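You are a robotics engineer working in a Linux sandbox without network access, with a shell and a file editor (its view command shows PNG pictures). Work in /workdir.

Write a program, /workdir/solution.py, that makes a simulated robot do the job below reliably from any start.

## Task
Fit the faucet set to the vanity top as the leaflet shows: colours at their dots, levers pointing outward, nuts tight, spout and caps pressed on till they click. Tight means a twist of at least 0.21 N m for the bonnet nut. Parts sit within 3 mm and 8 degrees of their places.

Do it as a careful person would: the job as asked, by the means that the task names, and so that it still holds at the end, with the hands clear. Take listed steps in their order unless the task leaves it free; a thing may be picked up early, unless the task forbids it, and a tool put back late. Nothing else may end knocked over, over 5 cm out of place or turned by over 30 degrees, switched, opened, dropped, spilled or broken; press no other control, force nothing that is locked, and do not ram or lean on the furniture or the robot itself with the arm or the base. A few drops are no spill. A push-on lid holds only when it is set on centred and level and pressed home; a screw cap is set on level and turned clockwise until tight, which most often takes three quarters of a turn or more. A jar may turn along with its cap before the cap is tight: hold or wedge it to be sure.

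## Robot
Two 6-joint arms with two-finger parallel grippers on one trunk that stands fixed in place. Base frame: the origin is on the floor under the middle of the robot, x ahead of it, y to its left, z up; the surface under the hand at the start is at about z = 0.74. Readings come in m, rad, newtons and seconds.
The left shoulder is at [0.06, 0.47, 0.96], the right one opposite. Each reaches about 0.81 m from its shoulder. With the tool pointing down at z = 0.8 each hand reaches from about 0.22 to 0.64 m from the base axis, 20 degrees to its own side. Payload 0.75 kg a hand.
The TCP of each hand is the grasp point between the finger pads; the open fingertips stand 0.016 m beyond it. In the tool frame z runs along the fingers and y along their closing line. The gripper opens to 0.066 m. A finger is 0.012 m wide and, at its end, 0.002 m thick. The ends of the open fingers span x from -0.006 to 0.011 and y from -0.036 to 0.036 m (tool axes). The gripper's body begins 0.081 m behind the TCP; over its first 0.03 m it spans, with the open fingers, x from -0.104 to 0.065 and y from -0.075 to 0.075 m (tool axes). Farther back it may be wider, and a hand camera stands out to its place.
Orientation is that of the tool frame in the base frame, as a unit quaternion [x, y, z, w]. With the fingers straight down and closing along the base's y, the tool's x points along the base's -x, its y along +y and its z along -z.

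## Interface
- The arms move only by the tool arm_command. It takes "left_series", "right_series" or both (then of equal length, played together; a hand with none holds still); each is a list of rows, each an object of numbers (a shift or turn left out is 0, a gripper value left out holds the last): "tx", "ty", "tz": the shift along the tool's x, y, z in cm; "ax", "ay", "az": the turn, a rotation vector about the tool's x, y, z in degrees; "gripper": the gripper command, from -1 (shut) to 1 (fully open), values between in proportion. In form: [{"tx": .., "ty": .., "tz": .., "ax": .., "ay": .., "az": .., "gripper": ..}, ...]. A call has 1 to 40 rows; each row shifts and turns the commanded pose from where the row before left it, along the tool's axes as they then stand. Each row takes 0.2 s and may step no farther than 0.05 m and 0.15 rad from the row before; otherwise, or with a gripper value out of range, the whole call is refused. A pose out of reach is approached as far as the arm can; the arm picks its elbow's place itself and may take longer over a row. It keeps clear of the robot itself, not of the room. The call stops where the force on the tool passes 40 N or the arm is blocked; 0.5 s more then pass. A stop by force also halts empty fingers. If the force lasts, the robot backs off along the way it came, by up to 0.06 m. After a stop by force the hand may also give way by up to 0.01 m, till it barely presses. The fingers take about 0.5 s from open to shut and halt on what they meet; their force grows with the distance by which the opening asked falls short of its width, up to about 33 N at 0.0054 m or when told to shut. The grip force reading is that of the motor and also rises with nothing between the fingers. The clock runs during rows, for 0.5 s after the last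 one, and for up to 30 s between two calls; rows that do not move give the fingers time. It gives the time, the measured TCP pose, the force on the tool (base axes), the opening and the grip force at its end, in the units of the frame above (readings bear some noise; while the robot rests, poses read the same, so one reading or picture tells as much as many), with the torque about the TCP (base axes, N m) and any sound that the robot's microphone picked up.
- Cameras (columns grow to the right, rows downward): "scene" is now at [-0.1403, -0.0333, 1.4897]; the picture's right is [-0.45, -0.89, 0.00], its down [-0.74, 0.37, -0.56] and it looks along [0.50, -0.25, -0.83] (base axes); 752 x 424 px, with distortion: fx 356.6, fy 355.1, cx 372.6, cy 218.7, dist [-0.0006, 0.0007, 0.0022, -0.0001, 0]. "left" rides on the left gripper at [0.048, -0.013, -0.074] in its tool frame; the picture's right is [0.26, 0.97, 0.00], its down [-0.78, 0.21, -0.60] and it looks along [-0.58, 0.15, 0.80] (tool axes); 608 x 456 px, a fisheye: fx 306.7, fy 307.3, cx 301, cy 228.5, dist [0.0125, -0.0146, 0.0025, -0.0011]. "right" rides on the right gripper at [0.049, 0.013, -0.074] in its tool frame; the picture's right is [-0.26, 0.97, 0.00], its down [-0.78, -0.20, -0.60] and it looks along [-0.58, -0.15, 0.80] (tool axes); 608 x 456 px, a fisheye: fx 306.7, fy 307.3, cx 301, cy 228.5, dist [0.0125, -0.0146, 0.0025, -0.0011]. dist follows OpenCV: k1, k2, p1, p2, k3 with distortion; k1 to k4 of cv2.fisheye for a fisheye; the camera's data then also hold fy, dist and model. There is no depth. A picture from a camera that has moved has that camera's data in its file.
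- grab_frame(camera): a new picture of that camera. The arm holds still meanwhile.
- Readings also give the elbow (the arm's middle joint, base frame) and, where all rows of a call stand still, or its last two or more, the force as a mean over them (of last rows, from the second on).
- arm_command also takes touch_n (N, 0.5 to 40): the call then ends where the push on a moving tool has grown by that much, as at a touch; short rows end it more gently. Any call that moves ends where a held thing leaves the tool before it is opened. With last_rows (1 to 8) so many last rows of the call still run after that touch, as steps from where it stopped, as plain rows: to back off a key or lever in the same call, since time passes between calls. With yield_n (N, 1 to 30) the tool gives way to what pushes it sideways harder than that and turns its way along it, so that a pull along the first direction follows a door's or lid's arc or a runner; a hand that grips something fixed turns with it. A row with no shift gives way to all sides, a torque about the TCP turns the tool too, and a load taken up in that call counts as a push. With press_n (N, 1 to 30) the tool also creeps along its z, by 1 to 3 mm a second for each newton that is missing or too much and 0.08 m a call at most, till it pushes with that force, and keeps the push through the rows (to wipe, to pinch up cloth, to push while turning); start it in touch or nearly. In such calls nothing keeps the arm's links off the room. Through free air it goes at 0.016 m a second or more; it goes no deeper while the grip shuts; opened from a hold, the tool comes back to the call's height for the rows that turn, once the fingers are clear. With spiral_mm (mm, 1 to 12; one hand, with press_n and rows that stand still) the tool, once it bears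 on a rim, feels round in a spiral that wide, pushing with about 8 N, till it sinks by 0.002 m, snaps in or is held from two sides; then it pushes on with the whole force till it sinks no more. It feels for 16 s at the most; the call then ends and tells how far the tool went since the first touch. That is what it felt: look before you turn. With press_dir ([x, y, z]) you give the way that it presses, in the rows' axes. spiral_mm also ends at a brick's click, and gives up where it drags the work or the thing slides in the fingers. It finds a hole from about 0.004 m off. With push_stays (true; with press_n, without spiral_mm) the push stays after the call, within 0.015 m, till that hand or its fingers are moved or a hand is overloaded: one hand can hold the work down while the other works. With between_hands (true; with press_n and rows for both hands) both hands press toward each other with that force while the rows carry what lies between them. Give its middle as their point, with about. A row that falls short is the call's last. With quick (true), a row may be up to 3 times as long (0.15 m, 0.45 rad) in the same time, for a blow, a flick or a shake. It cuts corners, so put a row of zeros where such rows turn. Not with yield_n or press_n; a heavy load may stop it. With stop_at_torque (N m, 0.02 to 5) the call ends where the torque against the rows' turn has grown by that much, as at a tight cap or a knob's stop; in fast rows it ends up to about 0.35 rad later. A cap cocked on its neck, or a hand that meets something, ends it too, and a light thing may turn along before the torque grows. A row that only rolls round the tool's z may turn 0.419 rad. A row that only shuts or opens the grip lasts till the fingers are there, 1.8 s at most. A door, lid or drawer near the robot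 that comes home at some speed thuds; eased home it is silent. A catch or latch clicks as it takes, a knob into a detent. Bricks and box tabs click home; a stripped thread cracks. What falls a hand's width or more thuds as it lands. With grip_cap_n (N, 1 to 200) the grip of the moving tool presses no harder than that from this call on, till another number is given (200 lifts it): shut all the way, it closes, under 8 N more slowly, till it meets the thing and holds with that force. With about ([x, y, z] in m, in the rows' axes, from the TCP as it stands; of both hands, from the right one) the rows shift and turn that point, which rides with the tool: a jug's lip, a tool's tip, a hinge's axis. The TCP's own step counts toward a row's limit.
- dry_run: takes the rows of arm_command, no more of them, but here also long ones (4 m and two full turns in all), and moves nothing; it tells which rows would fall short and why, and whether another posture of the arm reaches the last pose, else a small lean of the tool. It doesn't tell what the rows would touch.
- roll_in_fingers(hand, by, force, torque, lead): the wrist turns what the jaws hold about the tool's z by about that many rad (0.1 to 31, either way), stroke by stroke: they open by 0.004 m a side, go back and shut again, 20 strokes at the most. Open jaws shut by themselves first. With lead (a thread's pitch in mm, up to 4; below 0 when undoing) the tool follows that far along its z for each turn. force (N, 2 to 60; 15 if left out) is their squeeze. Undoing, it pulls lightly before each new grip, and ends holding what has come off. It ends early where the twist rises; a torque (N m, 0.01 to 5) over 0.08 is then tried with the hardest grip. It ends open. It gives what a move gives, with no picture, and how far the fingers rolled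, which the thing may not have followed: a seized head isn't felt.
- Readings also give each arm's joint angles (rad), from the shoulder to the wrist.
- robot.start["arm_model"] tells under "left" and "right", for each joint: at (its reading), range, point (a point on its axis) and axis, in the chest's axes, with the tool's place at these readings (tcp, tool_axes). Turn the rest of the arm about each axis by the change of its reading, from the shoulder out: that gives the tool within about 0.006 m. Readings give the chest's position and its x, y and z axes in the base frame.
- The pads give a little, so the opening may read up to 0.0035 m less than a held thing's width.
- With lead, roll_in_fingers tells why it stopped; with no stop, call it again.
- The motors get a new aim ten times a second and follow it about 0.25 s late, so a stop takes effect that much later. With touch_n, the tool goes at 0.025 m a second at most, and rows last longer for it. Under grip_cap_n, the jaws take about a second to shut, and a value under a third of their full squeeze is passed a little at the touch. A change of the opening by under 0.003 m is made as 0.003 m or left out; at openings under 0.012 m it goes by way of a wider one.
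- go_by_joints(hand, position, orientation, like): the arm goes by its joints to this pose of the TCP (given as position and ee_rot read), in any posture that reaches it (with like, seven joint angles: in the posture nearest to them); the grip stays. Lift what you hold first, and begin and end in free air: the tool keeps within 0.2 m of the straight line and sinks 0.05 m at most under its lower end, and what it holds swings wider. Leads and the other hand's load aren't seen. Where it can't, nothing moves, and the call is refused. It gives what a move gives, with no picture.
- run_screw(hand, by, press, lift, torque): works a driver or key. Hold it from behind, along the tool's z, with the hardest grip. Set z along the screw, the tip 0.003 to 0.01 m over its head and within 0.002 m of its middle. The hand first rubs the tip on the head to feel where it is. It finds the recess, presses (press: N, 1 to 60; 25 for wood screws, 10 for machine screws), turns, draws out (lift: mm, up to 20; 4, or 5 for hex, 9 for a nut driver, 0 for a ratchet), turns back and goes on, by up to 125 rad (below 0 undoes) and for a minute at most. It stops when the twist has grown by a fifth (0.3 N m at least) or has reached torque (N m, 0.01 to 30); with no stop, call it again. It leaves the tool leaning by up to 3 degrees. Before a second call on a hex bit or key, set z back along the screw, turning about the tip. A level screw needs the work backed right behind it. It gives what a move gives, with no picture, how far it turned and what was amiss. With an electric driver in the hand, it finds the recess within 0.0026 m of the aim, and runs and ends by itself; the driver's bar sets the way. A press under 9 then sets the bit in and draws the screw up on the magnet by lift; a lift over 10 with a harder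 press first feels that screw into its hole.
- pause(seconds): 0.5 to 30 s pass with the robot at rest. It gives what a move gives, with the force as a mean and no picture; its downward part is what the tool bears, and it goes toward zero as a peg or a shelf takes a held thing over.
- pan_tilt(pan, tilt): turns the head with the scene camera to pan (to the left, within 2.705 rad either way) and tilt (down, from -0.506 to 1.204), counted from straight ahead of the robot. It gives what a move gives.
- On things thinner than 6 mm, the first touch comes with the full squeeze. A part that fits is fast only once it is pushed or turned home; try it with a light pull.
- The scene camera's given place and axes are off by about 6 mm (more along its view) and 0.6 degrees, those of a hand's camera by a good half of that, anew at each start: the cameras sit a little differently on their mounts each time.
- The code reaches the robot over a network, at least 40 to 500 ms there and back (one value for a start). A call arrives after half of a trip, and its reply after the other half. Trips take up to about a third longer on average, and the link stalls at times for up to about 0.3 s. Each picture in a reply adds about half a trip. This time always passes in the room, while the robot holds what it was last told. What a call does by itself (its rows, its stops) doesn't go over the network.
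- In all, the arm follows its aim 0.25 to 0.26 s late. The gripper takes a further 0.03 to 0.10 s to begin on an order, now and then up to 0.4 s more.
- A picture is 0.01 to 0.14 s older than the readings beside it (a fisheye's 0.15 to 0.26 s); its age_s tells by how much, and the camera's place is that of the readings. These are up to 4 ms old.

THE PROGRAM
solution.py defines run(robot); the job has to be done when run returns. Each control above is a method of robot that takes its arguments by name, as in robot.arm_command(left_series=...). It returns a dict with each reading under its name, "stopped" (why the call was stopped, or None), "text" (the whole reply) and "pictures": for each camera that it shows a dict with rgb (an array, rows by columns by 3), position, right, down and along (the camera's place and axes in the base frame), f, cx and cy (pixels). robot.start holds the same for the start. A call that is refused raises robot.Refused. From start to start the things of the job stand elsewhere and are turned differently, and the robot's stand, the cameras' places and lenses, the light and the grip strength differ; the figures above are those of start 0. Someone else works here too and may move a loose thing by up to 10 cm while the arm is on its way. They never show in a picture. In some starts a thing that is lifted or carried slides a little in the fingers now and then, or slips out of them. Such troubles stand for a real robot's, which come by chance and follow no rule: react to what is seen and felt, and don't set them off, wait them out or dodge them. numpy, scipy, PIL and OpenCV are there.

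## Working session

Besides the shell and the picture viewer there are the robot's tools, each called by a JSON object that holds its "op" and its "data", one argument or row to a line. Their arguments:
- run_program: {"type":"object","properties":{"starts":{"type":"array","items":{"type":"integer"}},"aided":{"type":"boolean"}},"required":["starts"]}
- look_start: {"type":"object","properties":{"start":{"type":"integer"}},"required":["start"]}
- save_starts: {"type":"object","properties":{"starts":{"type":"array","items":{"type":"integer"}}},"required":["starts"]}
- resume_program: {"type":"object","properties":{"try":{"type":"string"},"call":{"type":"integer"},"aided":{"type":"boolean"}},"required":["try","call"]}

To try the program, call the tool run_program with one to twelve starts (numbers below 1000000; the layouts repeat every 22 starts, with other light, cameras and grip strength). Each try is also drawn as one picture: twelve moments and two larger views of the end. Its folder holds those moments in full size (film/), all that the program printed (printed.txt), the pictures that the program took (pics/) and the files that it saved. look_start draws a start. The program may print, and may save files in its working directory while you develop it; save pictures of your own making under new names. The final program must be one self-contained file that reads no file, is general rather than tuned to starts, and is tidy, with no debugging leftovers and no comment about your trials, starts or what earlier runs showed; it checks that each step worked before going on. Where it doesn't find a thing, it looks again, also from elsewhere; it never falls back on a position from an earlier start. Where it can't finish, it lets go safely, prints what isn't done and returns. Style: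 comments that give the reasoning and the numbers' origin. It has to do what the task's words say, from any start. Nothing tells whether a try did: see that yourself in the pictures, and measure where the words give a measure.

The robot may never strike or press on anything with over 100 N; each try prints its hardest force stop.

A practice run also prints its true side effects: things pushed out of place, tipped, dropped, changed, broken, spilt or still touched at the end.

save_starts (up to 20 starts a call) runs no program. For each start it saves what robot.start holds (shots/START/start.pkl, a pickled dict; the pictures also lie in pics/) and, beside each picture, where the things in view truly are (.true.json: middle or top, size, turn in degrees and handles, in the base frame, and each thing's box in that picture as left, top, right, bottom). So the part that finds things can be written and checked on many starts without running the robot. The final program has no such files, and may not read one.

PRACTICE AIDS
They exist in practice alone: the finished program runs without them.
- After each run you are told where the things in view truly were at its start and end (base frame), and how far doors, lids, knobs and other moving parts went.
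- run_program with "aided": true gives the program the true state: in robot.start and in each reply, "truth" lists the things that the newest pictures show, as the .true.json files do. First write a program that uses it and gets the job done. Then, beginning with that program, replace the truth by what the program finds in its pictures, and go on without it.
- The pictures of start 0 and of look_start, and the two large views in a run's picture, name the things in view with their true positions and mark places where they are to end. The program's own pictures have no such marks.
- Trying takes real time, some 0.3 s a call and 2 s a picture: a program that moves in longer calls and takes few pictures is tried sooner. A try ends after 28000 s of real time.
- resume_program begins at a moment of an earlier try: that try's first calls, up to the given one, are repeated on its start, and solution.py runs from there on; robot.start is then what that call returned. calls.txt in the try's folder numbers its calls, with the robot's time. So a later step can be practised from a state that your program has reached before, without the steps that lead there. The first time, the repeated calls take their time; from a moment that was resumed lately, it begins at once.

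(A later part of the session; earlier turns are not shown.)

```bash
cd /workdir && ls -la && wc -l src/* dev/*.py && cat src/a_geom.py src/c_vision.py
```

```text
total 40
drwxr-xr-x  8 agent agent 4096 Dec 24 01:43 .
drwxr-xr-x 22 root  root  4096 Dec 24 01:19 ..
drwxr-xr-x  3 agent agent 4096 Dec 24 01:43 dev
drwxr-xr-x  2 agent agent 4096 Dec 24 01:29 pics
drwxr-xr-x 14 agent agent 4096 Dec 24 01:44 runs
drwxr-xr-x 26 agent agent 4096 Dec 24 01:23 shots
-rw-r--r--  1 agent agent 1593 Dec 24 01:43 solution.py
drwxr-xr-x  2 agent agent 4096 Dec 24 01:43 src
drwxr-xr-x  3 agent agent 4096 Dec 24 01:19 start0
   86 src/a_geom.py
  263 src/c_vision.py
  206 src/e_arm.py
   15 dev/a1.py
   18 dev/a10.py
    6 dev/a11.py
   40 dev/a2.py
   29 dev/a3.py
   16 dev/a4.py
   21 dev/a5.py
   36 dev/a6.py
   31 dev/a7.py
   11 dev/a8.py
   17 dev/a9.py
   58 dev/ba.py
   31 dev/base.py
   31 dev/cam.py
   27 dev/kin.py
   52 dev/lib.py
   15 dev/mont.py
   20 dev/rec.py
    5 dev/v0.py
 1034 total
import itertools

import cv2
import numpy as np
from scipy.optimize import least_squares
from scipy.spatial.transform import Rotation

MM = 0.001
DEG = np.pi / 180
EYE = np.eye(3)
X, Y, Z = EYE


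# ---------------------------------------------------------------- geometry

def unit(v):
    v = np.asarray(v, float)
    return v / np.maximum(np.linalg.norm(v, axis=-1, keepdims=True), 1e-12)


def norm(v):
    return np.linalg.norm(v, axis=-1)


def turn(vector):
    """Rotation matrix of a rotation vector."""
    return cv2.Rodrigues(np.array(vector, float))[0]


def turn_of(matrix):
    return Rotation.from_matrix(matrix).as_rotvec()


def swing(a, b):
    """The shortest rotation that takes direction a to direction b."""
    axis = np.cross(a, b)
    return turn(unit(axis) * np.arctan2(norm(axis), np.dot(a, b)))


def heading(v):
    return np.arctan2(v[1], v[0])


def wrap(angle):
    return (angle + np.pi) % (2 * np.pi) - np.pi


class Pose:
    """A rigid placement; calling it carries points out of its frame."""

    def __init__(self, p=(0, 0, 0), R=EYE):
        self.p, self.R = np.array(p, float), np.array(R, float)

    def __call__(self, points):
        return np.asarray(points, float) @ self.R.T + self.p

    def __matmul__(self, other):
        return Pose(self(other.p), self.R @ other.R)

    @property
    def inv(self):
        return Pose(-self.p @ self.R, self.R.T)

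    @property
    def axis(self):
        return self.R[:, 2]

    def shifted(self, by):
        return Pose(self.p + by, self.R)

    def turned(self, R, about=None):
        about = self.p if about is None else about
        return Pose(about + R @ (self.p - about), R @ self.R)

    def nudged(self, twist):
        """Shifted by twist[:3] and turned by twist[3:], both in its own axes."""
        return self @ Pose(twist[:3], turn(twist[3:]))

    def twist_to(self, other):
        step = self.inv @ other
        return np.r_[step.p, turn_of(step.R)]


def hand_axes(yaw, tilt=0.0, lean=0.0):
    """Tool axes with the fingers down, tilted toward the heading yaw and leant to its left."""
    return turn(Z * yaw) @ turn(Y * (np.pi - tilt)) @ turn(X * -lean)
# ---------------------------------------------------------------- outlines

def circle(radius, height, angles):
    """Points and tangents of a level circle round the z axis."""
    c, s = np.cos(angles), np.sin(angles)
    return np.c_[radius * c, radius * s, height + 0 * c], np.c_[-s, c, 0 * c]


def joined(outlines):
    return tuple(np.concatenate(column) for column in zip(*outlines))


class Lathe:
    """A solid of revolution, given by its section: (radius, height) in mm, anticlockwise."""
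    CELL = 0.2 * MM

    def __init__(self, *section):
        self.section = np.array(section, float) * MM
        self.radius, self.top = self.section.max(0)
        self.bottom = self.section[:, 1].min()
        self.sides = np.roll(self.section, -1, 0) - self.section
        self.normals = unit(self.sides[:, ::-1] * [1, -1])
        cells = np.round((self.section - [0, self.bottom]) / self.CELL).astype(np.int32) + [0, 2]
        solid = np.zeros(cells.max(0)[::-1] + 3, np.uint8)
        cv2.fillPoly(solid, [cells.astype(np.int32)], 1)
        self.solid = cv2.erode(solid, np.ones((3, 3), np.uint8)).astype(bool)

    def hides(self, points, eye):
        """Which points are behind this solid, seen from the eye."""
        steps = np.r_[0.6:12:0.8, 12:130:1.8] * MM
        along = points[:, None] + unit(eye - points)[:, None] * steps[:, None]
        rows = np.clip((along[..., 2] - self.bottom) / self.CELL + 2.5, 0, len(self.solid) - 1)
        columns = np.minimum(norm(along[..., :2]) / self.CELL + 0.5, self.solid.shape[1] - 1)
        return self.solid[rows.astype(int), columns.astype(int)].any(1)

    def outline(self, eye, spacing):
        """Points and tangents of the rims and flanks that show as edges from the eye."""
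        away, bearing = max(norm(eye[:2]), 1e-6), heading(eye)
        pieces = []
        for i, (r, h) in enumerate(self.section):
            before, after = self.normals[i - 1], self.normals[i]
            if r > 0:
                angles = np.linspace(0, 2 * np.pi, max(10, int(6.3 * r / spacing)), endpoint=False)
                sight = np.c_[away * np.cos(angles) - r, np.full(len(angles), eye[2] - h)]
                front, back = sight @ before > 0, sight @ after > 0
                # A bend of under 40 degrees shows only where it is the silhouette.
                shown = (front | back) if before @ after < np.cos(40 * DEG) else front != back
                pieces.append(circle(r, h, angles[shown] + bearing))
            if abs(after[0]) > 0.05 and r + self.sides[i, 0] / 2 > 0:
                grazing = (r - after[1] * (eye[2] - h) / after[0]) / away
                for angle in np.arccos(grazing) * np.array([1, -1]) if abs(grazing) < 1 else ():
                    plane = np.array([[np.cos(angle + bearing), np.sin(angle + bearing), 0], Z])
                    start, side = self.section[i] @ plane, self.sides[i] @ plane
                    count = round(norm(np.cross(side, unit(eye - start))) / spacing)
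                    shares = (np.arange(count)[:, None] + 0.5) / max(count, 1)
                    pieces.append((start + shares * side, np.tile(unit(side), (count, 1))))
        points, tangents = joined(pieces)
        shown = ~self.hides(points, eye)
        return points[shown], tangents[shown]

    def hull(self):
        angles = np.arange(16) * np.pi / 8
        return np.concatenate([circle(r, h, angles)[0] for r, h in self.section])


class Wire:
    """Fixed edges: points with their tangents."""

    def __init__(self, *pieces):
        self.points, self.tangents = joined(pieces)

    def outline(self, eye, spacing):
        return self.points, self.tangents


def line(a, b, count):
    return np.linspace(a, b, count), np.tile(unit(np.subtract(b, a)), (count, 1))


class Tube:
    """A bent round bar, given by points (x, y, z, radius) of its middle line in mm."""

    def __init__(self, *knots):
        self.knots = np.array(knots, float) * MM
        self.way = np.r_[0, np.cumsum(norm(np.diff(self.knots[:, :3], axis=0)))]

    def stations(self, spacing):
        way = np.linspace(0, self.way[-1], max(3, int(self.way[-1] / spacing)))
        return np.transpose([np.interp(way, self.way, column) for column in self.knots.T])

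    def outline(self, eye, spacing):
        stations = self.stations(2 * spacing)
        middle = stations[:, :3]
        tangents = unit(np.gradient(middle, axis=0))
        across = np.cross(tangents, unit(eye - middle))
        shown = norm(across) > 0.4
        flanks = [middle + sign * stations[:, 3:] * unit(across) for sign in (1, -1)]
        return joined((flank[shown], tangents[shown]) for flank in flanks)

    def hull(self):
        return np.concatenate([self.knots[:, :3] + way * self.knots[:, 3:] for way in (*EYE, *-EYE)])


class Group:
    """Shapes, each with its offset; the solids among them hide the rest."""

    def __init__(self, *members):
        self.members = [(shape, np.array(offset, float)) for shape, offset in members]

    def outline(self, eye, spacing):
        pieces = []
        for index, (shape, offset) in enumerate(self.members):
            points, tangents = shape.outline(eye - offset, spacing)
            points = points + offset
            for other, (solid, place) in enumerate(self.members):
                if other != index and isinstance(solid, Lathe):
                    middle = place + Z * (solid.top + solid.bottom) / 2
                    size = np.hypot(solid.radius, (solid.top - solid.bottom) / 2)
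                    hidden = norm(np.cross(middle - eye, unit(points - eye))) < size
                    hidden[hidden] = solid.hides(points[hidden] - place, eye - place)
                    points, tangents = points[~hidden], tangents[~hidden]
            pieces.append((points, tangents))
        return joined(pieces)

    def hull(self):
        return np.concatenate([shape.hull() + offset for shape, offset in self.members])


# ---------------------------------------------------------------- pictures

class Match:
    """A shape laid over a picture: its pose, the share of its outline that lies on edges,
    the share that is in view, and the information (inverse covariance) on its twist."""

    def __init__(self, pose, score=0.0, seen=0.0, information=np.zeros((6, 6))):
        self.pose, self.score, self.seen, self.information = pose, score, seen, information


class View:
    """A picture of a hand's fisheye, with the pose of the camera."""

    def __init__(self, picture, pose):
        self.pose = pose
        self.focal = np.array([picture['f'], picture['fy']])
        self.centre = np.array([picture['cx'], picture['cy']])
        self.angles = np.linspace(0, 1.5, 400)
        self.radii = self.angles * np.polyval(np.r_[picture['dist'][::-1], 1], self.angles ** 2)
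        # Blur mixes light, not grey values, so edges lie true in the squared picture.
        light = cv2.GaussianBlur(picture['rgb'].astype(np.float32) ** 2, (0, 0), 0.7)
        self.rgb = np.sqrt(light)
        # Brightness and two colour differences; colour counts more, as shadows don't change it.
        mixed = light @ np.float32([[1 / 3, 1 / 3, 1 / 3], [0.8, 0, -0.8], [-0.5, 1, -0.5]]).T
        to_grey = 0.5 / np.sqrt(cv2.GaussianBlur(mixed[..., 0], (0, 0), 5) + 400)[..., None]
        self.slopes = [cv2.Scharr(mixed, -1, *order, scale=1 / 32) * to_grey for order in ((1, 0), (0, 1))]
        self.grain = max(0.6, float(np.median(norm(self.slopes[0][20:200:2, 100:500:2]))))
        self.clear = np.zeros(self.rgb.shape[:2], np.uint8)
        cv2.circle(self.clear, tuple(self.centre.astype(int)), 332, 1, -1)   # the lens's image circle
        self.clear[:3] = self.clear[-3:] = self.clear[:, :3] = self.clear[:, -3:] = 0

    def project(self, points):
        local = self.pose.inv(points)
        angle = np.arctan2(norm(local[..., :2]), local[..., 2])
        radius = np.interp(angle, self.angles, self.radii)
        return self.centre + self.focal * unit(local[..., :2]) * radius[..., None]

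    def rays(self, pixels):
        flat = (np.asarray(pixels, float) - self.centre) / self.focal
        angle = np.interp(norm(flat), self.radii, self.angles)[..., None]
        return np.concatenate([unit(flat) * np.sin(angle), np.cos(angle)], -1) @ self.pose.R.T

    def on_level(self, pixels, height):
        rays = self.rays(pixels)
        return self.pose.p + rays * (height - self.pose.p[2]) / np.minimum(rays[..., 2:], -1e-3)

    @staticmethod
    def sample(image, pixels, how=cv2.INTER_LINEAR):
        flat = np.asarray(pixels, np.float32).reshape(-1, 2)
        count = len(flat)
        flat = np.resize(flat, (count // 1000 + 1, 1000, 2))   # remap takes no very long rows
        values = cv2.remap(image, flat, None, how).reshape(-1, *image.shape[2:])
        return values[:count].reshape(*pixels.shape[:-1], *image.shape[2:])

    def shows(self, pixels):
        return self.sample(self.clear, pixels, cv2.INTER_NEAREST) > 0

    def cover(self, points, margin=3):
        """Marks what lies behind the convex hull of these points as not seen."""
        hull = cv2.convexHull(np.round(self.project(points)).astype(np.int32))
        cv2.fillConvexPoly(self.clear, hull, 0)
        cv2.polylines(self.clear, [hull], True, 0, 2 * margin)

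    def outline(self, shape, pose, pixels_apart=2.5):
        """The shape's edge points (in its own frame), their pixels and the normals there."""
        eye = pose.inv(self.pose.p)
        points, tangents = shape.outline(eye, pixels_apart * norm(eye) / self.focal[0])
        pixels = self.project(pose(points))
        along = unit(self.project(pose(points + 0.1 * MM * tangents)) - pixels)
        return points, pixels, along[:, ::-1] * [1, -1]

    def contrast(self, pixels, normals):
        """How steeply the picture changes across an edge, less how it changes along it."""
        dx, dy = (self.sample(slope, pixels) for slope in self.slopes)
        nx, ny = normals[..., :1].astype(np.float32), normals[..., 1:].astype(np.float32)
        across = norm(dx * nx + dy * ny)
        return across, np.maximum(across - norm(dx * ny - dy * nx), 0)

    def edgeness(self, contrast):
        """From 0 for grain to 1 for a clear edge, so that no glint outweighs a whole rim."""
        return contrast ** 2 / (contrast ** 2 + (2.5 * self.grain) ** 2)

    def slide(self, shape, pose, shifts):
        """Tries all the shifts (in the picture's frame); gives the pose with the best edges."""
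        points, _, normals = self.outline(shape, pose, 3.5)
        every = max(1, len(points) // 120)
        pixels = self.project(pose(points[::every]) + shifts[:, None])
        shown = self.shows(pixels)
        edges = self.edgeness(self.contrast(pixels, normals[::every])[1]) * shown
        scores = edges.sum(1) / (shown.sum(1) + 0.2 * shown.shape[1] + 1)
        return pose.shifted(shifts[scores.argmax()])

    def fit(self, shape, pose, spread, prior=None, reaches=(3, 2, 1.5, 1.2)):
        """Pulls the outline onto the nearest edges. The spread tells how far each part of the
        twist may be from the prior pose; the reaches, how many pixels each round searches."""
        prior, stiffness = prior or pose, np.diag(np.asarray(spread, float) ** -2)
        for reach in reaches:
            points, pixels, normals = self.outline(shape, pose)
            shown = self.shows(pixels)
            if shown.sum() < 8:
                return Match(pose)
            points, pixels, normals = points[shown], pixels[shown], normals[shown]
            steps = np.arange(-np.ceil(2 * reach), np.ceil(2 * reach) + 0.1, 0.5)
            across, contrast = self.contrast(pixels[:, None] + steps[:, None] * normals[:, None],
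                                             normals[:, None])
            low, mid, high = across[:, :-4], across[:, 2:-2], across[:, 4:]
            peak = (mid >= across[:, 1:-3]) & (mid > across[:, 3:-1])
            offsets = steps[2:-2] + np.clip((high - low) / np.maximum(4 * mid - 2 * low - 2 * high, 1e-6),
                                            -0.5, 0.5)
            strength = peak * self.edgeness(contrast[:, 2:-2])
            appeal = strength * np.sqrt(mid) * np.exp(-0.5 * (offsets / reach) ** 2)
            best = np.arange(len(points)), appeal.argmax(1)
            offsets, strength = offsets[best], strength[best]
            weights = strength / (1 + (2 * offsets / reach) ** 2)
            slopes = np.transpose([((self.project(pose.nudged(step)(points)) - pixels) * normals).sum(1)
                                   for step in np.eye(6) * 1e-5]) / 1e-5
            # Neighbouring edge points share their errors, so each counts as good to a pixel only.
            information = slopes.T @ (slopes * weights[:, None])
            pull = slopes.T @ (weights * offsets) + stiffness @ pose.twist_to(prior)
            twist = np.linalg.solve(information + stiffness, pull)
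            pose = pose.nudged(twist)
        score = np.mean(strength * np.exp(-0.5 * (offsets - slopes @ twist) ** 2))
        return Match(pose, score, shown.mean(), information)


def grid(reach, step, u=X, v=Y):
    """Shifts that fill a disc in the plane of u and v."""
    ticks = np.arange(-int(reach / step), int(reach / step) + 1) * step
    a, b = (m.ravel() for m in np.meshgrid(ticks, ticks))
    inside = np.hypot(a, b) <= reach
    return a[inside, None] * u + b[inside, None] * v


def spread(level, height, tilt=1e-5, yaw=1e-5):
    return np.array([level, level, height, tilt, tilt, yaw])
```

```bash
cd /workdir && cat src/e_arm.py dev/lib.py dev/rec.py solution.py dev/mont.py
```

```text
# ---------------------------------------------------------------- arms

class Trouble(Exception):
    """A step didn't work; it may be tried again."""


OPEN = 66 * MM
FINGERTIP = 16 * MM
TICK = 0.1 * DEG   # the joints' encoders count in these steps
# The joints act as springs with friction. How far each gives (rad per N m), and the torque at
# which it starts to move backward and forward, are measured in free air.
GIVE = np.array([0.008, 0.0064, 0.0052, 0.012, 0.012, 0.03])
FRICTION = np.array([[-0.3, -1.9, -1.35, -0.08, -0.3, -0.04], [0.3, 1.15, 1.35, 0.08, 0.3, 0.04]])
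PITCHING = np.array([0, 1, 1, 0, 1, 0], bool)   # the joints whose torque stands out from the noise
# How far the true arm may differ from its model: six joint zeros, two link lengths, and the
# twists of its foot and of its hand.
ARM_SPREAD = np.r_[np.full(6, 1.5 * DEG), 2 * MM, 2 * MM, spread(2 * MM, 2 * MM, 0.3 * DEG),
                   spread(1 * MM, 1.5 * MM, 0.3 * DEG)]
# Silhouette edges of a finger and corners of its blade and root, in mm in the tool frame with y
# counted from its gripping face; triangulated from the hand cameras at several openings.
FINGER_EDGES = (((-0.5, 0.0, 17.5), (-22.8, 6.1, -44.5), 24), ((9.0, 0.3, 16.1), (3.6, 0.1, 15.8), 6),
                ((8.7, 2.7, 15.9), (16.4, 18.4, -22.0), 24))
FINGER_BLADE = np.array([(11, 0, 16), (1.5, 0, 16), (10, 2.5, 16), (22, 5.5, -38), (20, 24.5, -37),
                         (-25, 6.6, -51), (-25, 25, -51)]) * MM
FINGER_ROOT = np.array([(x, y, z) for y in (6.5, 25) for x, z in
                        ((22, -39), (27, -43), (28, -49), (21, -59), (20, -81), (-20, -81), (-25, -53))]) * MM


def fingers(points, opening):
    return [(points + Y * opening / 2) * [1, side, 1] for side in (1, -1)]


def about_y(angle):
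    c, s = np.cos(angle), np.sin(angle)
    return np.array([[c, 0, s], [0, 1, 0], [-s, 0, c]])


def about_z(angle):
    c, s = np.cos(angle), np.sin(angle)
    return np.array([[c, -s, 0], [s, c, 0], [0, 0, 1]])


class Chain:
    """Kinematics of a turning foot, shoulder, elbow and three-axis wrist, with their errors."""

    def __init__(self, shoulder, lengths, crook, errors):
        self.zeros = errors[:6]
        self.upper, self.fore = lengths[:2] + errors[6:8]
        self.crook = crook
        self.foot = Pose(shoulder).nudged(errors[8:14])
        self.hand = Pose(Z * lengths[2]).nudged(errors[14:20])
        self.from_foot, self.from_hand = self.foot.inv, self.hand.inv

    def pose(self, joints):
        q = joints + self.zeros
        plane = about_z(q[0])
        forearm = plane @ about_y(q[1] + q[2])
        wrist = plane @ about_y(q[1] + self.crook)[:, 2] * self.upper + forearm[:, 2] * self.fore
        return self.foot @ Pose(wrist, forearm @ about_z(q[3]) @ about_y(q[4]) @ about_z(q[5])) @ self.hand

    def joints(self, pose):
        """The elbow-up joint angles for a tool pose, or None if it is too far."""
        wrist = self.from_foot @ pose @ self.from_hand
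        far = norm(wrist.p)
        if not 0.12 < far < self.upper + self.fore:
            return None
        slope = np.arccos(wrist.p[2] / far)
        upper = slope - np.arccos((far ** 2 + self.upper ** 2 - self.fore ** 2) / (2 * far * self.upper))
        fore = slope + np.arccos((far ** 2 + self.fore ** 2 - self.upper ** 2) / (2 * far * self.fore))
        R = (about_z(heading(wrist.p)) @ about_y(fore)).T @ wrist.R
        return np.array([heading(wrist.p), upper - self.crook, fore - upper + self.crook, heading(R[:, 2]),
                         np.arccos(np.clip(R[2, 2], -1, 1)), np.arctan2(R[2, 1], -R[2, 0])]) - self.zeros

    def jacobian(self, joints, point=(0, 0, 0)):
        """Shift of a point of the tool and turn of the tool, per turn of each joint."""
        here = self.pose(joints)
        moved = [self.pose(joints + step) for step in np.eye(6) * 1e-5]
        return np.transpose([np.r_[m(point) - here(point), turn_of(m.R @ here.R.T)] for m in moved]) / 1e-5


class Arm:
    """One arm with its hand and camera. Poses are true ones, as far as calibration knows them."""

    def __init__(self, robot, side):
        self.robot, self.side = robot, side
        model = robot.start['arm_model'][side]
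        self.signs = np.ones(6) if side == 'right' else np.array([-1, 1, 1, -1, 1, -1])
        self.limits = np.delete(model['range'], 2, 0).T
        shoulder, elbow, wrist = np.array(model['point'])[[1, 3, 5]]
        self.shoulder = shoulder + robot.start['chest position']
        outward = about_z(self.signs[0] * model['at'][0])[:, 0]
        crook = np.arctan2((elbow - shoulder) @ outward, (elbow - shoulder)[2]) - model['at'][1]
        self.build = self.shoulder, norm([elbow - shoulder, wrist - elbow, model['tcp'] - wrist]), crook
        self.errors = np.zeros(len(ARM_SPREAD))
        self.nominal = self.chain = Chain(*self.build, self.errors)
        self.drift = np.zeros(6)   # the way each joint was last driven
        self.heard = ''
        self.read(robot.start)
        self.mount = None

    def read(self, reply):
        self.reply = reply
        reading = {key[len(self.side) + 1:]: value for key, value in reply.items() if key.startswith(self.side)}
        self.q = np.round(np.delete(reading['joint angles'], 2) * self.signs / TICK) * TICK
        self.force, self.torque = np.array(reading['force']), np.array(reading['ft_torque'])
        self.opening = reading['gripper_width']
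        self.heard += reply['text'].lower()

    @property
    def pose(self):
        return self.chain.pose(self.q)

    def bearing(self, point):
        return heading(np.asarray(point) - self.shoulder)

    def reach(self, pose, margin=0.0):
        """Joint angles for the pose, if it keeps this far (rad) from stops and singular postures."""
        q = self.chain.joints(pose)
        if q is None or q[2] < self.chain.crook + 0.1 + 2 * margin or q[4] < 0.1 + margin:
            return None
        return q if np.all((q > self.limits[0] + 0.03 + margin) & (q < self.limits[1] - 0.03 - margin)) else None

    def effort(self):
        """What each motor exerts beyond gravity. The force reading is reckoned from just that."""
        axes = self.nominal.jacobian(self.q, self.nominal.from_hand.p)
        felt = -np.r_[self.force @ axes[:3, :3], self.torque @ axes[3:, 3:]]
        return np.where(PITCHING, felt, self.drift * FRICTION[1])

    def send(self, rows, **options):
        for first in range(0, len(rows), 40):
            series = {self.side + '_series': rows[first:first + 40]}
            self.read(self.robot.arm_command(**series, **options))
            if self.reply['stopped']:
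                break
        return self.reply['stopped']

    def drive(self, aims, rest=2, **options):
        """Takes the motors' aim through these joint angles; the first is where it stands now."""
        poses = [self.nominal.pose(aim) for aim in aims]
        rows = []
        for a, b in zip(poses, poses[1:]):
            twist = a.twist_to(b)
            count = int(max(norm(twist[:3]) / 0.048, norm(twist[3:]) / 0.145)) + 1
            for i in range(count):
                step = np.r_[twist[:3] @ turn(twist[3:] * i / count) * 100, twist[3:] / DEG] / count
                rows.append(dict(zip(('tx', 'ty', 'tz', 'ax', 'ay', 'az'), step.tolist())))
        return self.send(rows + [{'tz': 0.0}] * rest, **options)

    def follow(self, path, **options):
        """Takes the joints along a path, each aim leading by what that joint's friction needs."""
        effort, last = self.effort(), self.q
        aims = [self.q + GIVE * effort]
        for q in path:
            way = np.sign(q - last) * (np.abs(q - last) > 0.6 * TICK)
            effort = np.where(way > 0, FRICTION[1], np.where(way < 0, FRICTION[0], effort)) if len(path) > 1 else \
                np.where(way > 0, np.maximum(effort, FRICTION[1]), np.where(way < 0, np.minimum(effort, FRICTION[0]), effort))
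            last, self.drift = np.where(way, q, last), np.where(way, way, self.drift)
            aims.append(last + GIVE * effort)
        return self.drive(aims, **options)

    def path(self, goals, speed=0.2, start=None):
        """Joint angles, a row apart, along straight lines through the goals; None if out of reach."""
        q, path = self.q if start is None else start, []
        for goal in goals:
            here, end = self.chain.pose(q), self.reach(goal)
            if end is None:
                return None
            count = int(max(norm(goal.p - here.p) / (0.2 * speed), np.abs(end - q)[3:].max() / 0.13)) + 1
            for share in np.arange(1, count + 1) / count:
                # The joints tell which way round the hand has to turn.
                between = q + share * (end - q)
                straight = self.reach(Pose(here.p + share * (goal.p - here.p), self.chain.pose(between).R))
                path.append(between if straight is None else straight)
            q = end
        return path

    def move(self, *goals, speed=0.2, **options):
        path = self.path(goals, speed)
        if path is None:
            raise Trouble(f'the {self.side} hand cannot reach')
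        stopped = self.follow(path, **options)
        if stopped and not options:
            raise Trouble(f'the {self.side} hand was stopped: {stopped}')
        return stopped

    def settle(self, goal, within=0.5 * MM, point=(0, 0, 0), tries=6):
        """Corrects until a point of the tool is at the goal; its height matters less."""
        for _ in range(tries):
            off = self.pose(point) - goal(point)
            if norm(off * [1, 1, 0.4]) < within and norm(self.pose.twist_to(goal)[3:]) < 0.7 * DEG:
                break
            self.move(goal)

    def grip(self, opening, force=None):
        options = {} if force is None else {'grip_cap_n': float(force)}
        self.send([{'gripper': float(np.clip(2 * opening / OPEN - 1, -1, 1))}] + [{'tz': 0.0}] * 2, **options)

    def look(self):
        """A new picture, with the fingers masked."""
        picture = self.robot.grab_frame(camera=self.side)['pictures'][self.side]
        if self.mount is None:
            axes = Rotation.from_matrix(np.c_[picture['right'], picture['down'], picture['along']])
            self.mount = self.nominal.pose(self.q).inv @ Pose(picture['position'], axes.as_matrix())
        view = View(picture, self.pose @ self.mount)
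        view.arm, view.q, view.opening = self, self.q, self.opening
        return view
import glob,sys,pickle,os
sys.path.insert(0,'/workdir/dev')
for _f in sorted(glob.glob('/workdir/src/[a-z]_*.py')): exec(compile(open(_f).read(),_f,'exec'))
np.set_printoptions(precision=2,suppress=True,linewidth=200)
def crop(view,items,size=300,rgb=None,pad=1.25,label='',box=None):
    """items: (shape,pose)"""
    O=[view.outline(s,p)[1] for s,p in items];A=np.concatenate(O)
    A=np.clip(A,0,[608,456]);c=(A.min(0)+A.max(0))/2;h=max((A.max(0)-A.min(0)).max()*pad/2,15)
    if box: c=np.array(box[:2],float);h=box[2]
    k=size/2/h
    M=np.array([[-k,0,size/2+k*c[0]],[0,-k,size/2+k*c[1]]])
    im=cv2.warpAffine((view.rgb if rgb is None else rgb).astype(np.uint8)[:,:,::-1],M,(size,size),flags=cv2.INTER_CUBIC)
    for j,o in enumerate(O):
        for p,s in zip(o,view.shows(o)):
            q=M@[p[0],p[1],1];cv2.circle(im,(int(q[0]*8),int(q[1]*8)),6,[(0,255,0),(255,0,255),(0,255,255)][j%3] if s else (0,0,255),-1,cv2.LINE_AA,3)
    cv2.putText(im,label,(2,12),0,.4,(0,0,0),3);cv2.putText(im,label,(2,12),0,.4,(255,255,255))
    return im
def sheet(ims,cols=5,name='m1'):
    ims=list(ims)
    while len(ims)%cols: ims.append(ims[0]*0)
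    cv2.imwrite(f'/workdir/pics/{name}.png',np.vstack([np.hstack(ims[i:i+cols]) for i in range(0,len(ims),cols)]))
def picpose(p): return Pose(p['position'],Rotation.from_matrix(np.c_[p['right'],p['down'],p['along']]).as_matrix())
from scipy.spatial import cKDTree
def measure(v,pix,nor,reach):
    steps=np.arange(-np.ceil(2*reach),np.ceil(2*reach)+.1,.25)
    a,c=v.contrast(pix[:,None]+steps[:,None]*nor[:,None],nor[:,None])
    lo,mid,hi=a[:,:-8],a[:,4:-4],a[:,8:];pk=(mid>=a[:,3:-5])&(mid>a[:,5:-3]);off=steps[4:-4]+np.clip((hi-lo)/np.maximum(4*mid-2*lo-2*hi,1e-6),-.5,.5)
    st=pk*v.edgeness(c[:,4:-4]);b=np.arange(len(pix)),(st*np.sqrt(mid)*np.exp(-.5*(off/reach)**2)).argmax(1)
    return off[b],st[b]/(1+(2*off[b]/reach)**2)
def multifit(make,par,obs,sig=1.5,reaches=(3,3,2,2,1.5,1.2,1.2),free=None,fixed=(),quiet=False):
    """make(par)->shape ; obs: list of [view,pose]; free: per-view pose spread"""
    names=[k for k in par if k not in fixed];p0=dict(par);par=dict(par);pri=[o[1] for o in obs]
    for reach in reaches:
        base=make(par);pert=[make({**par,k:par[k]+.1}) for k in names];H=np.eye(len(names))/sig**2;g=np.array([p0[k]-par[k] for k in names])/sig**2;keep=[];rs=[]
        for o,pr in zip(obs,pri):
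            v,pose=o;pt,pix,nor=v.outline(base,pose,2);s=v.shows(pix)
            if s.sum()<15: continue
            pt,pix,nor=pt[s],pix[s],nor[s];off,w=measure(v,pix,nor,reach);J=[]
            for sh in pert:
                p2,x2,n2=v.outline(sh,pose,2);d,i=cKDTree(p2).query(pt);c=(n2[i]*nor).sum(1)
                j=((x2[i]-pix)*unit(nor+n2[i]*np.sign(c)[:,None])).sum(1)/.1;lim=1.5*.307/norm(pose(pt)-v.pose.p)
                J.append(j*(np.abs(c)>.9)*(np.abs(j)<lim))
            J=np.array(J).T;rs.append(off[w>.3])
            if free is not None:
                K=np.transpose([((v.project(pose.nudged(st)(pt))-pix)*nor).sum(1) for st in np.eye(6)*1e-5])/1e-5;S=np.diag(free**-2.)
                A=np.linalg.inv(K.T@(K*w[:,None])+S);Bm=K.T@(J*w[:,None]);b=K.T@(w*off)+S@pose.twist_to(pr);H-=Bm.T@A@Bm;g-=Bm.T@A@b;keep.append((o,A,Bm,b))
            H+=J.T@(J*w[:,None]);g+=J.T@(w*off)
        d=np.linalg.solve(H,g)
        for k,x in zip(names,d): par[k]+=x
        for o,A,Bm,b in keep: o[1]=o[1].nudged(A@(b-Bm@d))
    if not quiet: print(len(rs),'views, mad %.2f'%np.median(np.abs(np.concatenate(rs))),' '.join(f'{k}={par[k]:.2f}({s:.2f})' for k,s in zip(names,np.sqrt(np.diag(np.linalg.inv(H))))))
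    return par
import pickle,gzip,cv2,numpy as np
class Rec:
    """logs every call (pictures by reference to their order)"""
    def __init__(s,robot):
        s.r=robot;s.start=robot.start;s.Refused=robot.Refused;s.f=open('rec.pkl','wb');s.n=0;s.put('start',{},robot.start)
    def put(s,name,kw,rep):
        rep=dict(rep);rep['pictures']={k:{**p,'rgb':cv2.imencode('.png',p['rgb'],[cv2.IMWRITE_PNG_COMPRESSION,1])[1]} for k,p in rep.get('pictures',{}).items()}
        pickle.dump((name,kw,rep),s.f);s.f.flush()
    def __getattr__(s,name):
        def call(**kw):
            rep=getattr(s.r,name)(**kw);s.n+=1;s.last=rep;s.put(name,kw,rep);return rep
        return call
def load(run):
    out=[]
    with open(f'/workdir/runs/{run}/rec.pkl','rb') as f:
        while True:
            try: out.append(pickle.load(f))
            except (EOFError,pickle.UnpicklingError): return out
def decode(rep):
    return {**rep,'pictures':{k:{**p,'rgb':cv2.imdecode(p['rgb'],1)} for k,p in rep['pictures'].items()}}
exec(open('/workdir/dev/lib.py').read())
import rec
def sight(arm,target,far,yaw=0,tilt=0,lean=0):
    for more in np.arange(0,80,3)*DEG:
        R=hand_axes(arm.bearing(target)+yaw*DEG,tilt*DEG,lean*DEG)
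        R=turn(about_z(arm.bearing(target))[:,1]*-more)@R
        pose=Pose(target-R@(np.array([.048,0,-.074])+far*unit([-0.33,0,1])),R)
        if arm.reach(pose,0.12) is not None: return pose
def run(robot):
    robot=rec.Rec(robot);sys.stdout=open('out.txt','w')
    R,L=Arm(robot,'right'),Arm(robot,'left')
    L.move(Pose((.3,.35,1.05),hand_axes(0)))
    for arm,tour in ((R,[(.35,0,.36,0,0,0),(.52,-.08,.38,-20,0,0),(.42,-.2,.42,-35,-10,0),(.38,-.3,.45,-20,-15,10),(.47,-.33,.38,30,5,-15),(.42,-.42,.4,50,0,0),(.27,-.55,.36,0,-15,0),(.32,-.73,.34,20,-15,0),(.5,-.7,.34,20,-10,0),(.63,-.72,.36,30,0,0),(.62,-.52,.34,0,0,0),(.42,-.52,.34,0,-15,0)]),
                     (L,[(.28,.2,.34,30,-15,0),(.45,.25,.34,20,-10,0),(.6,.15,.34,20,0,0),(.55,0,.36,30,0,0),(.42,.08,.34,-10,-10,-15),(.28,0,.34,20,-15,10),(.38,-.15,.42,-20,0,0),(.42,-.2,.45,25,0,0)])):
        for x,y,far,*a in tour:
            g=sight(arm,np.array([x,y,.74]),far,*a);arm.move(g);arm.look();print(g.p*1000,arm.q,(arm.pose.p-g.p)*1000)
    rng=np.random.default_rng(0)
    for c in ((.42,-.35,.95),(.52,-.15,.95)):
        L.move(Pose((.3,.35,1.05),hand_axes(0)))
        for k in range(6):
            g=Pose(c+rng.uniform(-.01,.01,3),hand_axes(R.bearing(c),10*DEG))
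            for i in range(5):
                R.move(g);print(((R.pose.p-g.p)*1000).round(1),end=' ')
            print()
    sys.stdout.flush()
#!/usr/bin/env python3
import sys,cv2,numpy as np,argparse,os
ap=argparse.ArgumentParser();ap.add_argument('f',nargs='+');ap.add_argument('-c',type=int,default=2);ap.add_argument('-s',type=float,default=1);ap.add_argument('-r',action='store_true');ap.add_argument('-b');ap.add_argument('-o',default='/workdir/pics/m1.png')
a=ap.parse_args();ims=[]
for f in a.f:
    im=cv2.imread(f)
    if a.b: x0,y0,x1,y1=map(int,a.b.split(','));im=im[y0:y1,x0:x1]
    if a.r: im=im[::-1,::-1]
    im=cv2.resize(im,None,fx=a.s,fy=a.s,interpolation=cv2.INTER_CUBIC if a.s>1 else cv2.INTER_AREA)
    cv2.putText(im,os.path.basename(f)[:-4],(2,12),0,0.45,(0,255,0),1)
    ims.append(im)
h=max(i.shape[0] for i in ims);w=max(i.shape[1] for i in ims)
ims=[cv2.copyMakeBorder(i,0,h-i.shape[0],0,w-i.shape[1],0) for i in ims]
while len(ims)%a.c: ims.append(ims[0]*0)
cv2.imwrite(a.o,np.vstack([np.hstack(ims[i:i+a.c]) for i in range(0,len(ims),a.c)]))
```

View /workdir/start0/pics/000_scene.png

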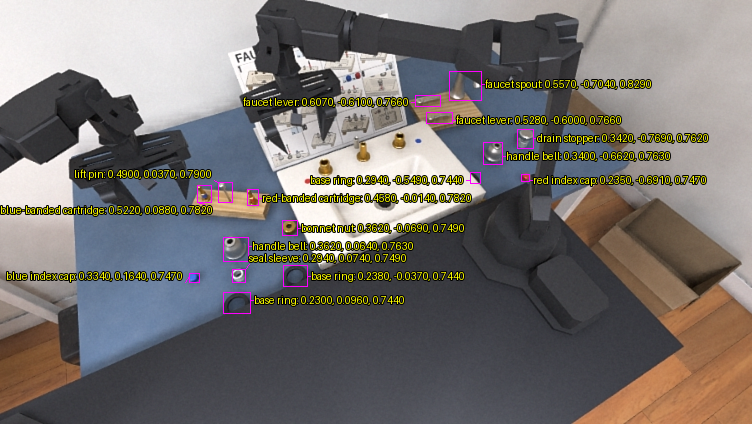

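```bash
cd /workdir && ls runs/008_start1 runs/008_start1/pics && python3 dev/mont.py -r -c 4 -s 0.75 $(ls runs/008_start1/pics/*right*.png | tail -12); cat dev/a6.py; cat dev/v0.py
```

```text
runs/008_start1:
calls.txt
film
film.png
out.txt
pics
printed.txt
rec.pkl
solution.py

runs/008_start1/pics:
000_left.json
000_left.png
000_right.json
000_right.png
000_scene.json
000_scene.png
004_right.json
004_right.png
006_right.json
006_right.png
009_right.json
009_right.png
011_right.json
011_right.png
014_right.json
014_right.png
016_right.json
016_right.png
019_right.json
019_right.png
021_right.json
021_right.png
024_right.json
024_right.png
026_right.json
026_right.png
029_right.json
029_right.png
031_right.json
031_right.png
034_left.json
034_left.png
036_left.json
036_left.png
038_left.json
038_left.png
041_left.json
041_left.png
044_left.json
044_left.png
046_left.json
046_left.png
049_left.json
049_left.png
051_left.json
051_left.png
exec(open('dev/a5.py').read().split('obs=')[0].replace('print(','('))
from scipy.ndimage import map_coordinates
# finger lines, y from the inner tip face
Ls=np.array([[(1.79,0,17.44),(-24.93,7.82,-49.15)],[(10.72,0,18),(1.79,0,17.6)],[(10.9,1.5,18),(22,22,-36)],[(27.5,8,-42.5),(27.5,24,-42.5)]])/1000
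views=[(S[s]['pictures'][side]['rgb'],side,S[s][side+'_gripper_width'],2*s+j) for s in range(24) for j,side in enumerate(('left','right'))]
for run,s in (('007_start0',0),('007_start22',22)):
    for e in pickle.load(open(f'runs/{run}/log.pkl','rb')):
        if e['kind']=='pic' and e['tag']=='fingers' and e['rep']['right_gripper_width']>0.03: views+=[(e['pic']['rgb'],'right',e['rep']['right_gripper_width'],2*s+1)]*3
G=[cv2.GaussianBlur(v[0].astype(np.float32),(0,0),0.7) for v in views]
li=np.r_[[0]*20,[1]*5,[2]*16,[3]*6];tt=np.r_[np.linspace(.03,.93,20),np.linspace(.2,.8,5),np.linspace(.03,.75,16),np.linspace(.1,.8,6)]
def pts(Ls,w,dt=0):
    P=Ls[li,0]+(tt+dt)[:,None]*(Ls[li,1]-Ls[li,0])+[0,w/2,0];return np.vstack([P*[1,-1,1],P])
def meas(i,x,Ls,reach):
    c=cam(views[i][1],x);uv=proj(c,pts(Ls,views[i][2]));t=proj(c,pts(Ls,views[i][2],.01))-uv;n=t[:,::-1]*[1,-1];n/=np.linalg.norm(n,axis=1)[:,None]
    sg=np.r_[np.where(li<2,1,-1),np.where(li<2,-1,1)];n*=sg[:,None]
    o=np.arange(-reach,reach+.01,.25);Q=uv[:,None]+o[None,:,None]*n[:,None]
    v=cv2.remap(G[i],Q[...,0].astype(np.float32),Q[...,1].astype(np.float32),cv2.INTER_CUBIC).max(2)
    g=(v[:,4:]-v[:,:-4]);g=g*(np.minimum.accumulate(v[:,::-1],1)[:,::-1][:,:1]<80)
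    if reach>5: g=g*(np.maximum.accumulate(v,1)[:,:-4]<85)
    k=g.argmax(1);d=o[2:-2][k];ok=(g.max(1)>6)&(k>0)&(k<g.shape[1]-1)
    return uv+d[:,None]*n,n,ok
X=np.zeros((48,6));SIG=np.array([.003]*3+[.005]*3)
def r1(i,x,Ls,M): return ((proj(cam(views[i][1],x),pts(Ls,views[i][2]))-M[0])*M[1]).sum(1)*M[2]
for reach in (30,20,10):
    for i in range(48):
        M=meas(i,X[i],Ls,reach);X[i]=least_squares(lambda x:np.r_[r1(i,x,Ls,M)/3*np.tile(li<3,2),x/SIG],X[i],loss='soft_l1',x_scale=SIG).x
for it,reach in enumerate((12,10,8,5,4,3,2,2,2)):
    n=48*6+24;H=np.zeros((n,n));b=np.zeros(n);rs=[]
    for i,v in enumerate(views):
        k=v[3];M=meas(i,X[k],Ls,reach);p=np.r_[X[k],Ls.ravel()];f=lambda p:r1(i,p[:6],p[6:].reshape(-1,2,3),M)
        r=f(p);J=np.array([(f(p+1e-6*e)-r)/1e-6 for e in np.eye(30)]).T;w=1/(1+(r/(reach/5))**2)/(reach/4)**2;ix=np.r_[k*6:k*6+6,288:312]
        H[np.ix_(ix,ix)]+=J.T@(J*w[:,None]);b[ix]+=J.T@(r*w);rs.append(r[M[2]])
    pw=np.r_[np.tile(SIG**-2,48),np.ones(24)/.003**2];d=-np.linalg.solve(H+np.diag(pw),b+pw*np.r_[X.ravel(),np.zeros(24)])
    X+=d[:288].reshape(48,6);Ls=Ls+d[288:].reshape(-1,2,3)
print(np.median(np.abs(np.concatenate(rs))),[len(r) for r in rs]);print((Ls*1000).round(2).tolist());print(X[::2].mean(0)*1000,X[1::2].mean(0)*1000,X.std(0)*1000,np.abs(X).max(0)*1000);print(X[1]*1000,X[45]*1000)
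pickle.dump(X,open('dev/mounts.pkl','wb'))
exec(open('/workdir/dev/lib.py').read())
P=[e for e in pickle.load(open(f'runs/007_start0/log.pkl','rb')) if e['kind']=='pic' and e['tag'] in('rep','rnd')]
poses,mask=pickle.load(open('dev/poses0.pkl','rb'))
V=[View(e['pic'],Pose(*p)) for e,p in zip(P,poses)][11:]
for v in V: v.clear&=mask
```

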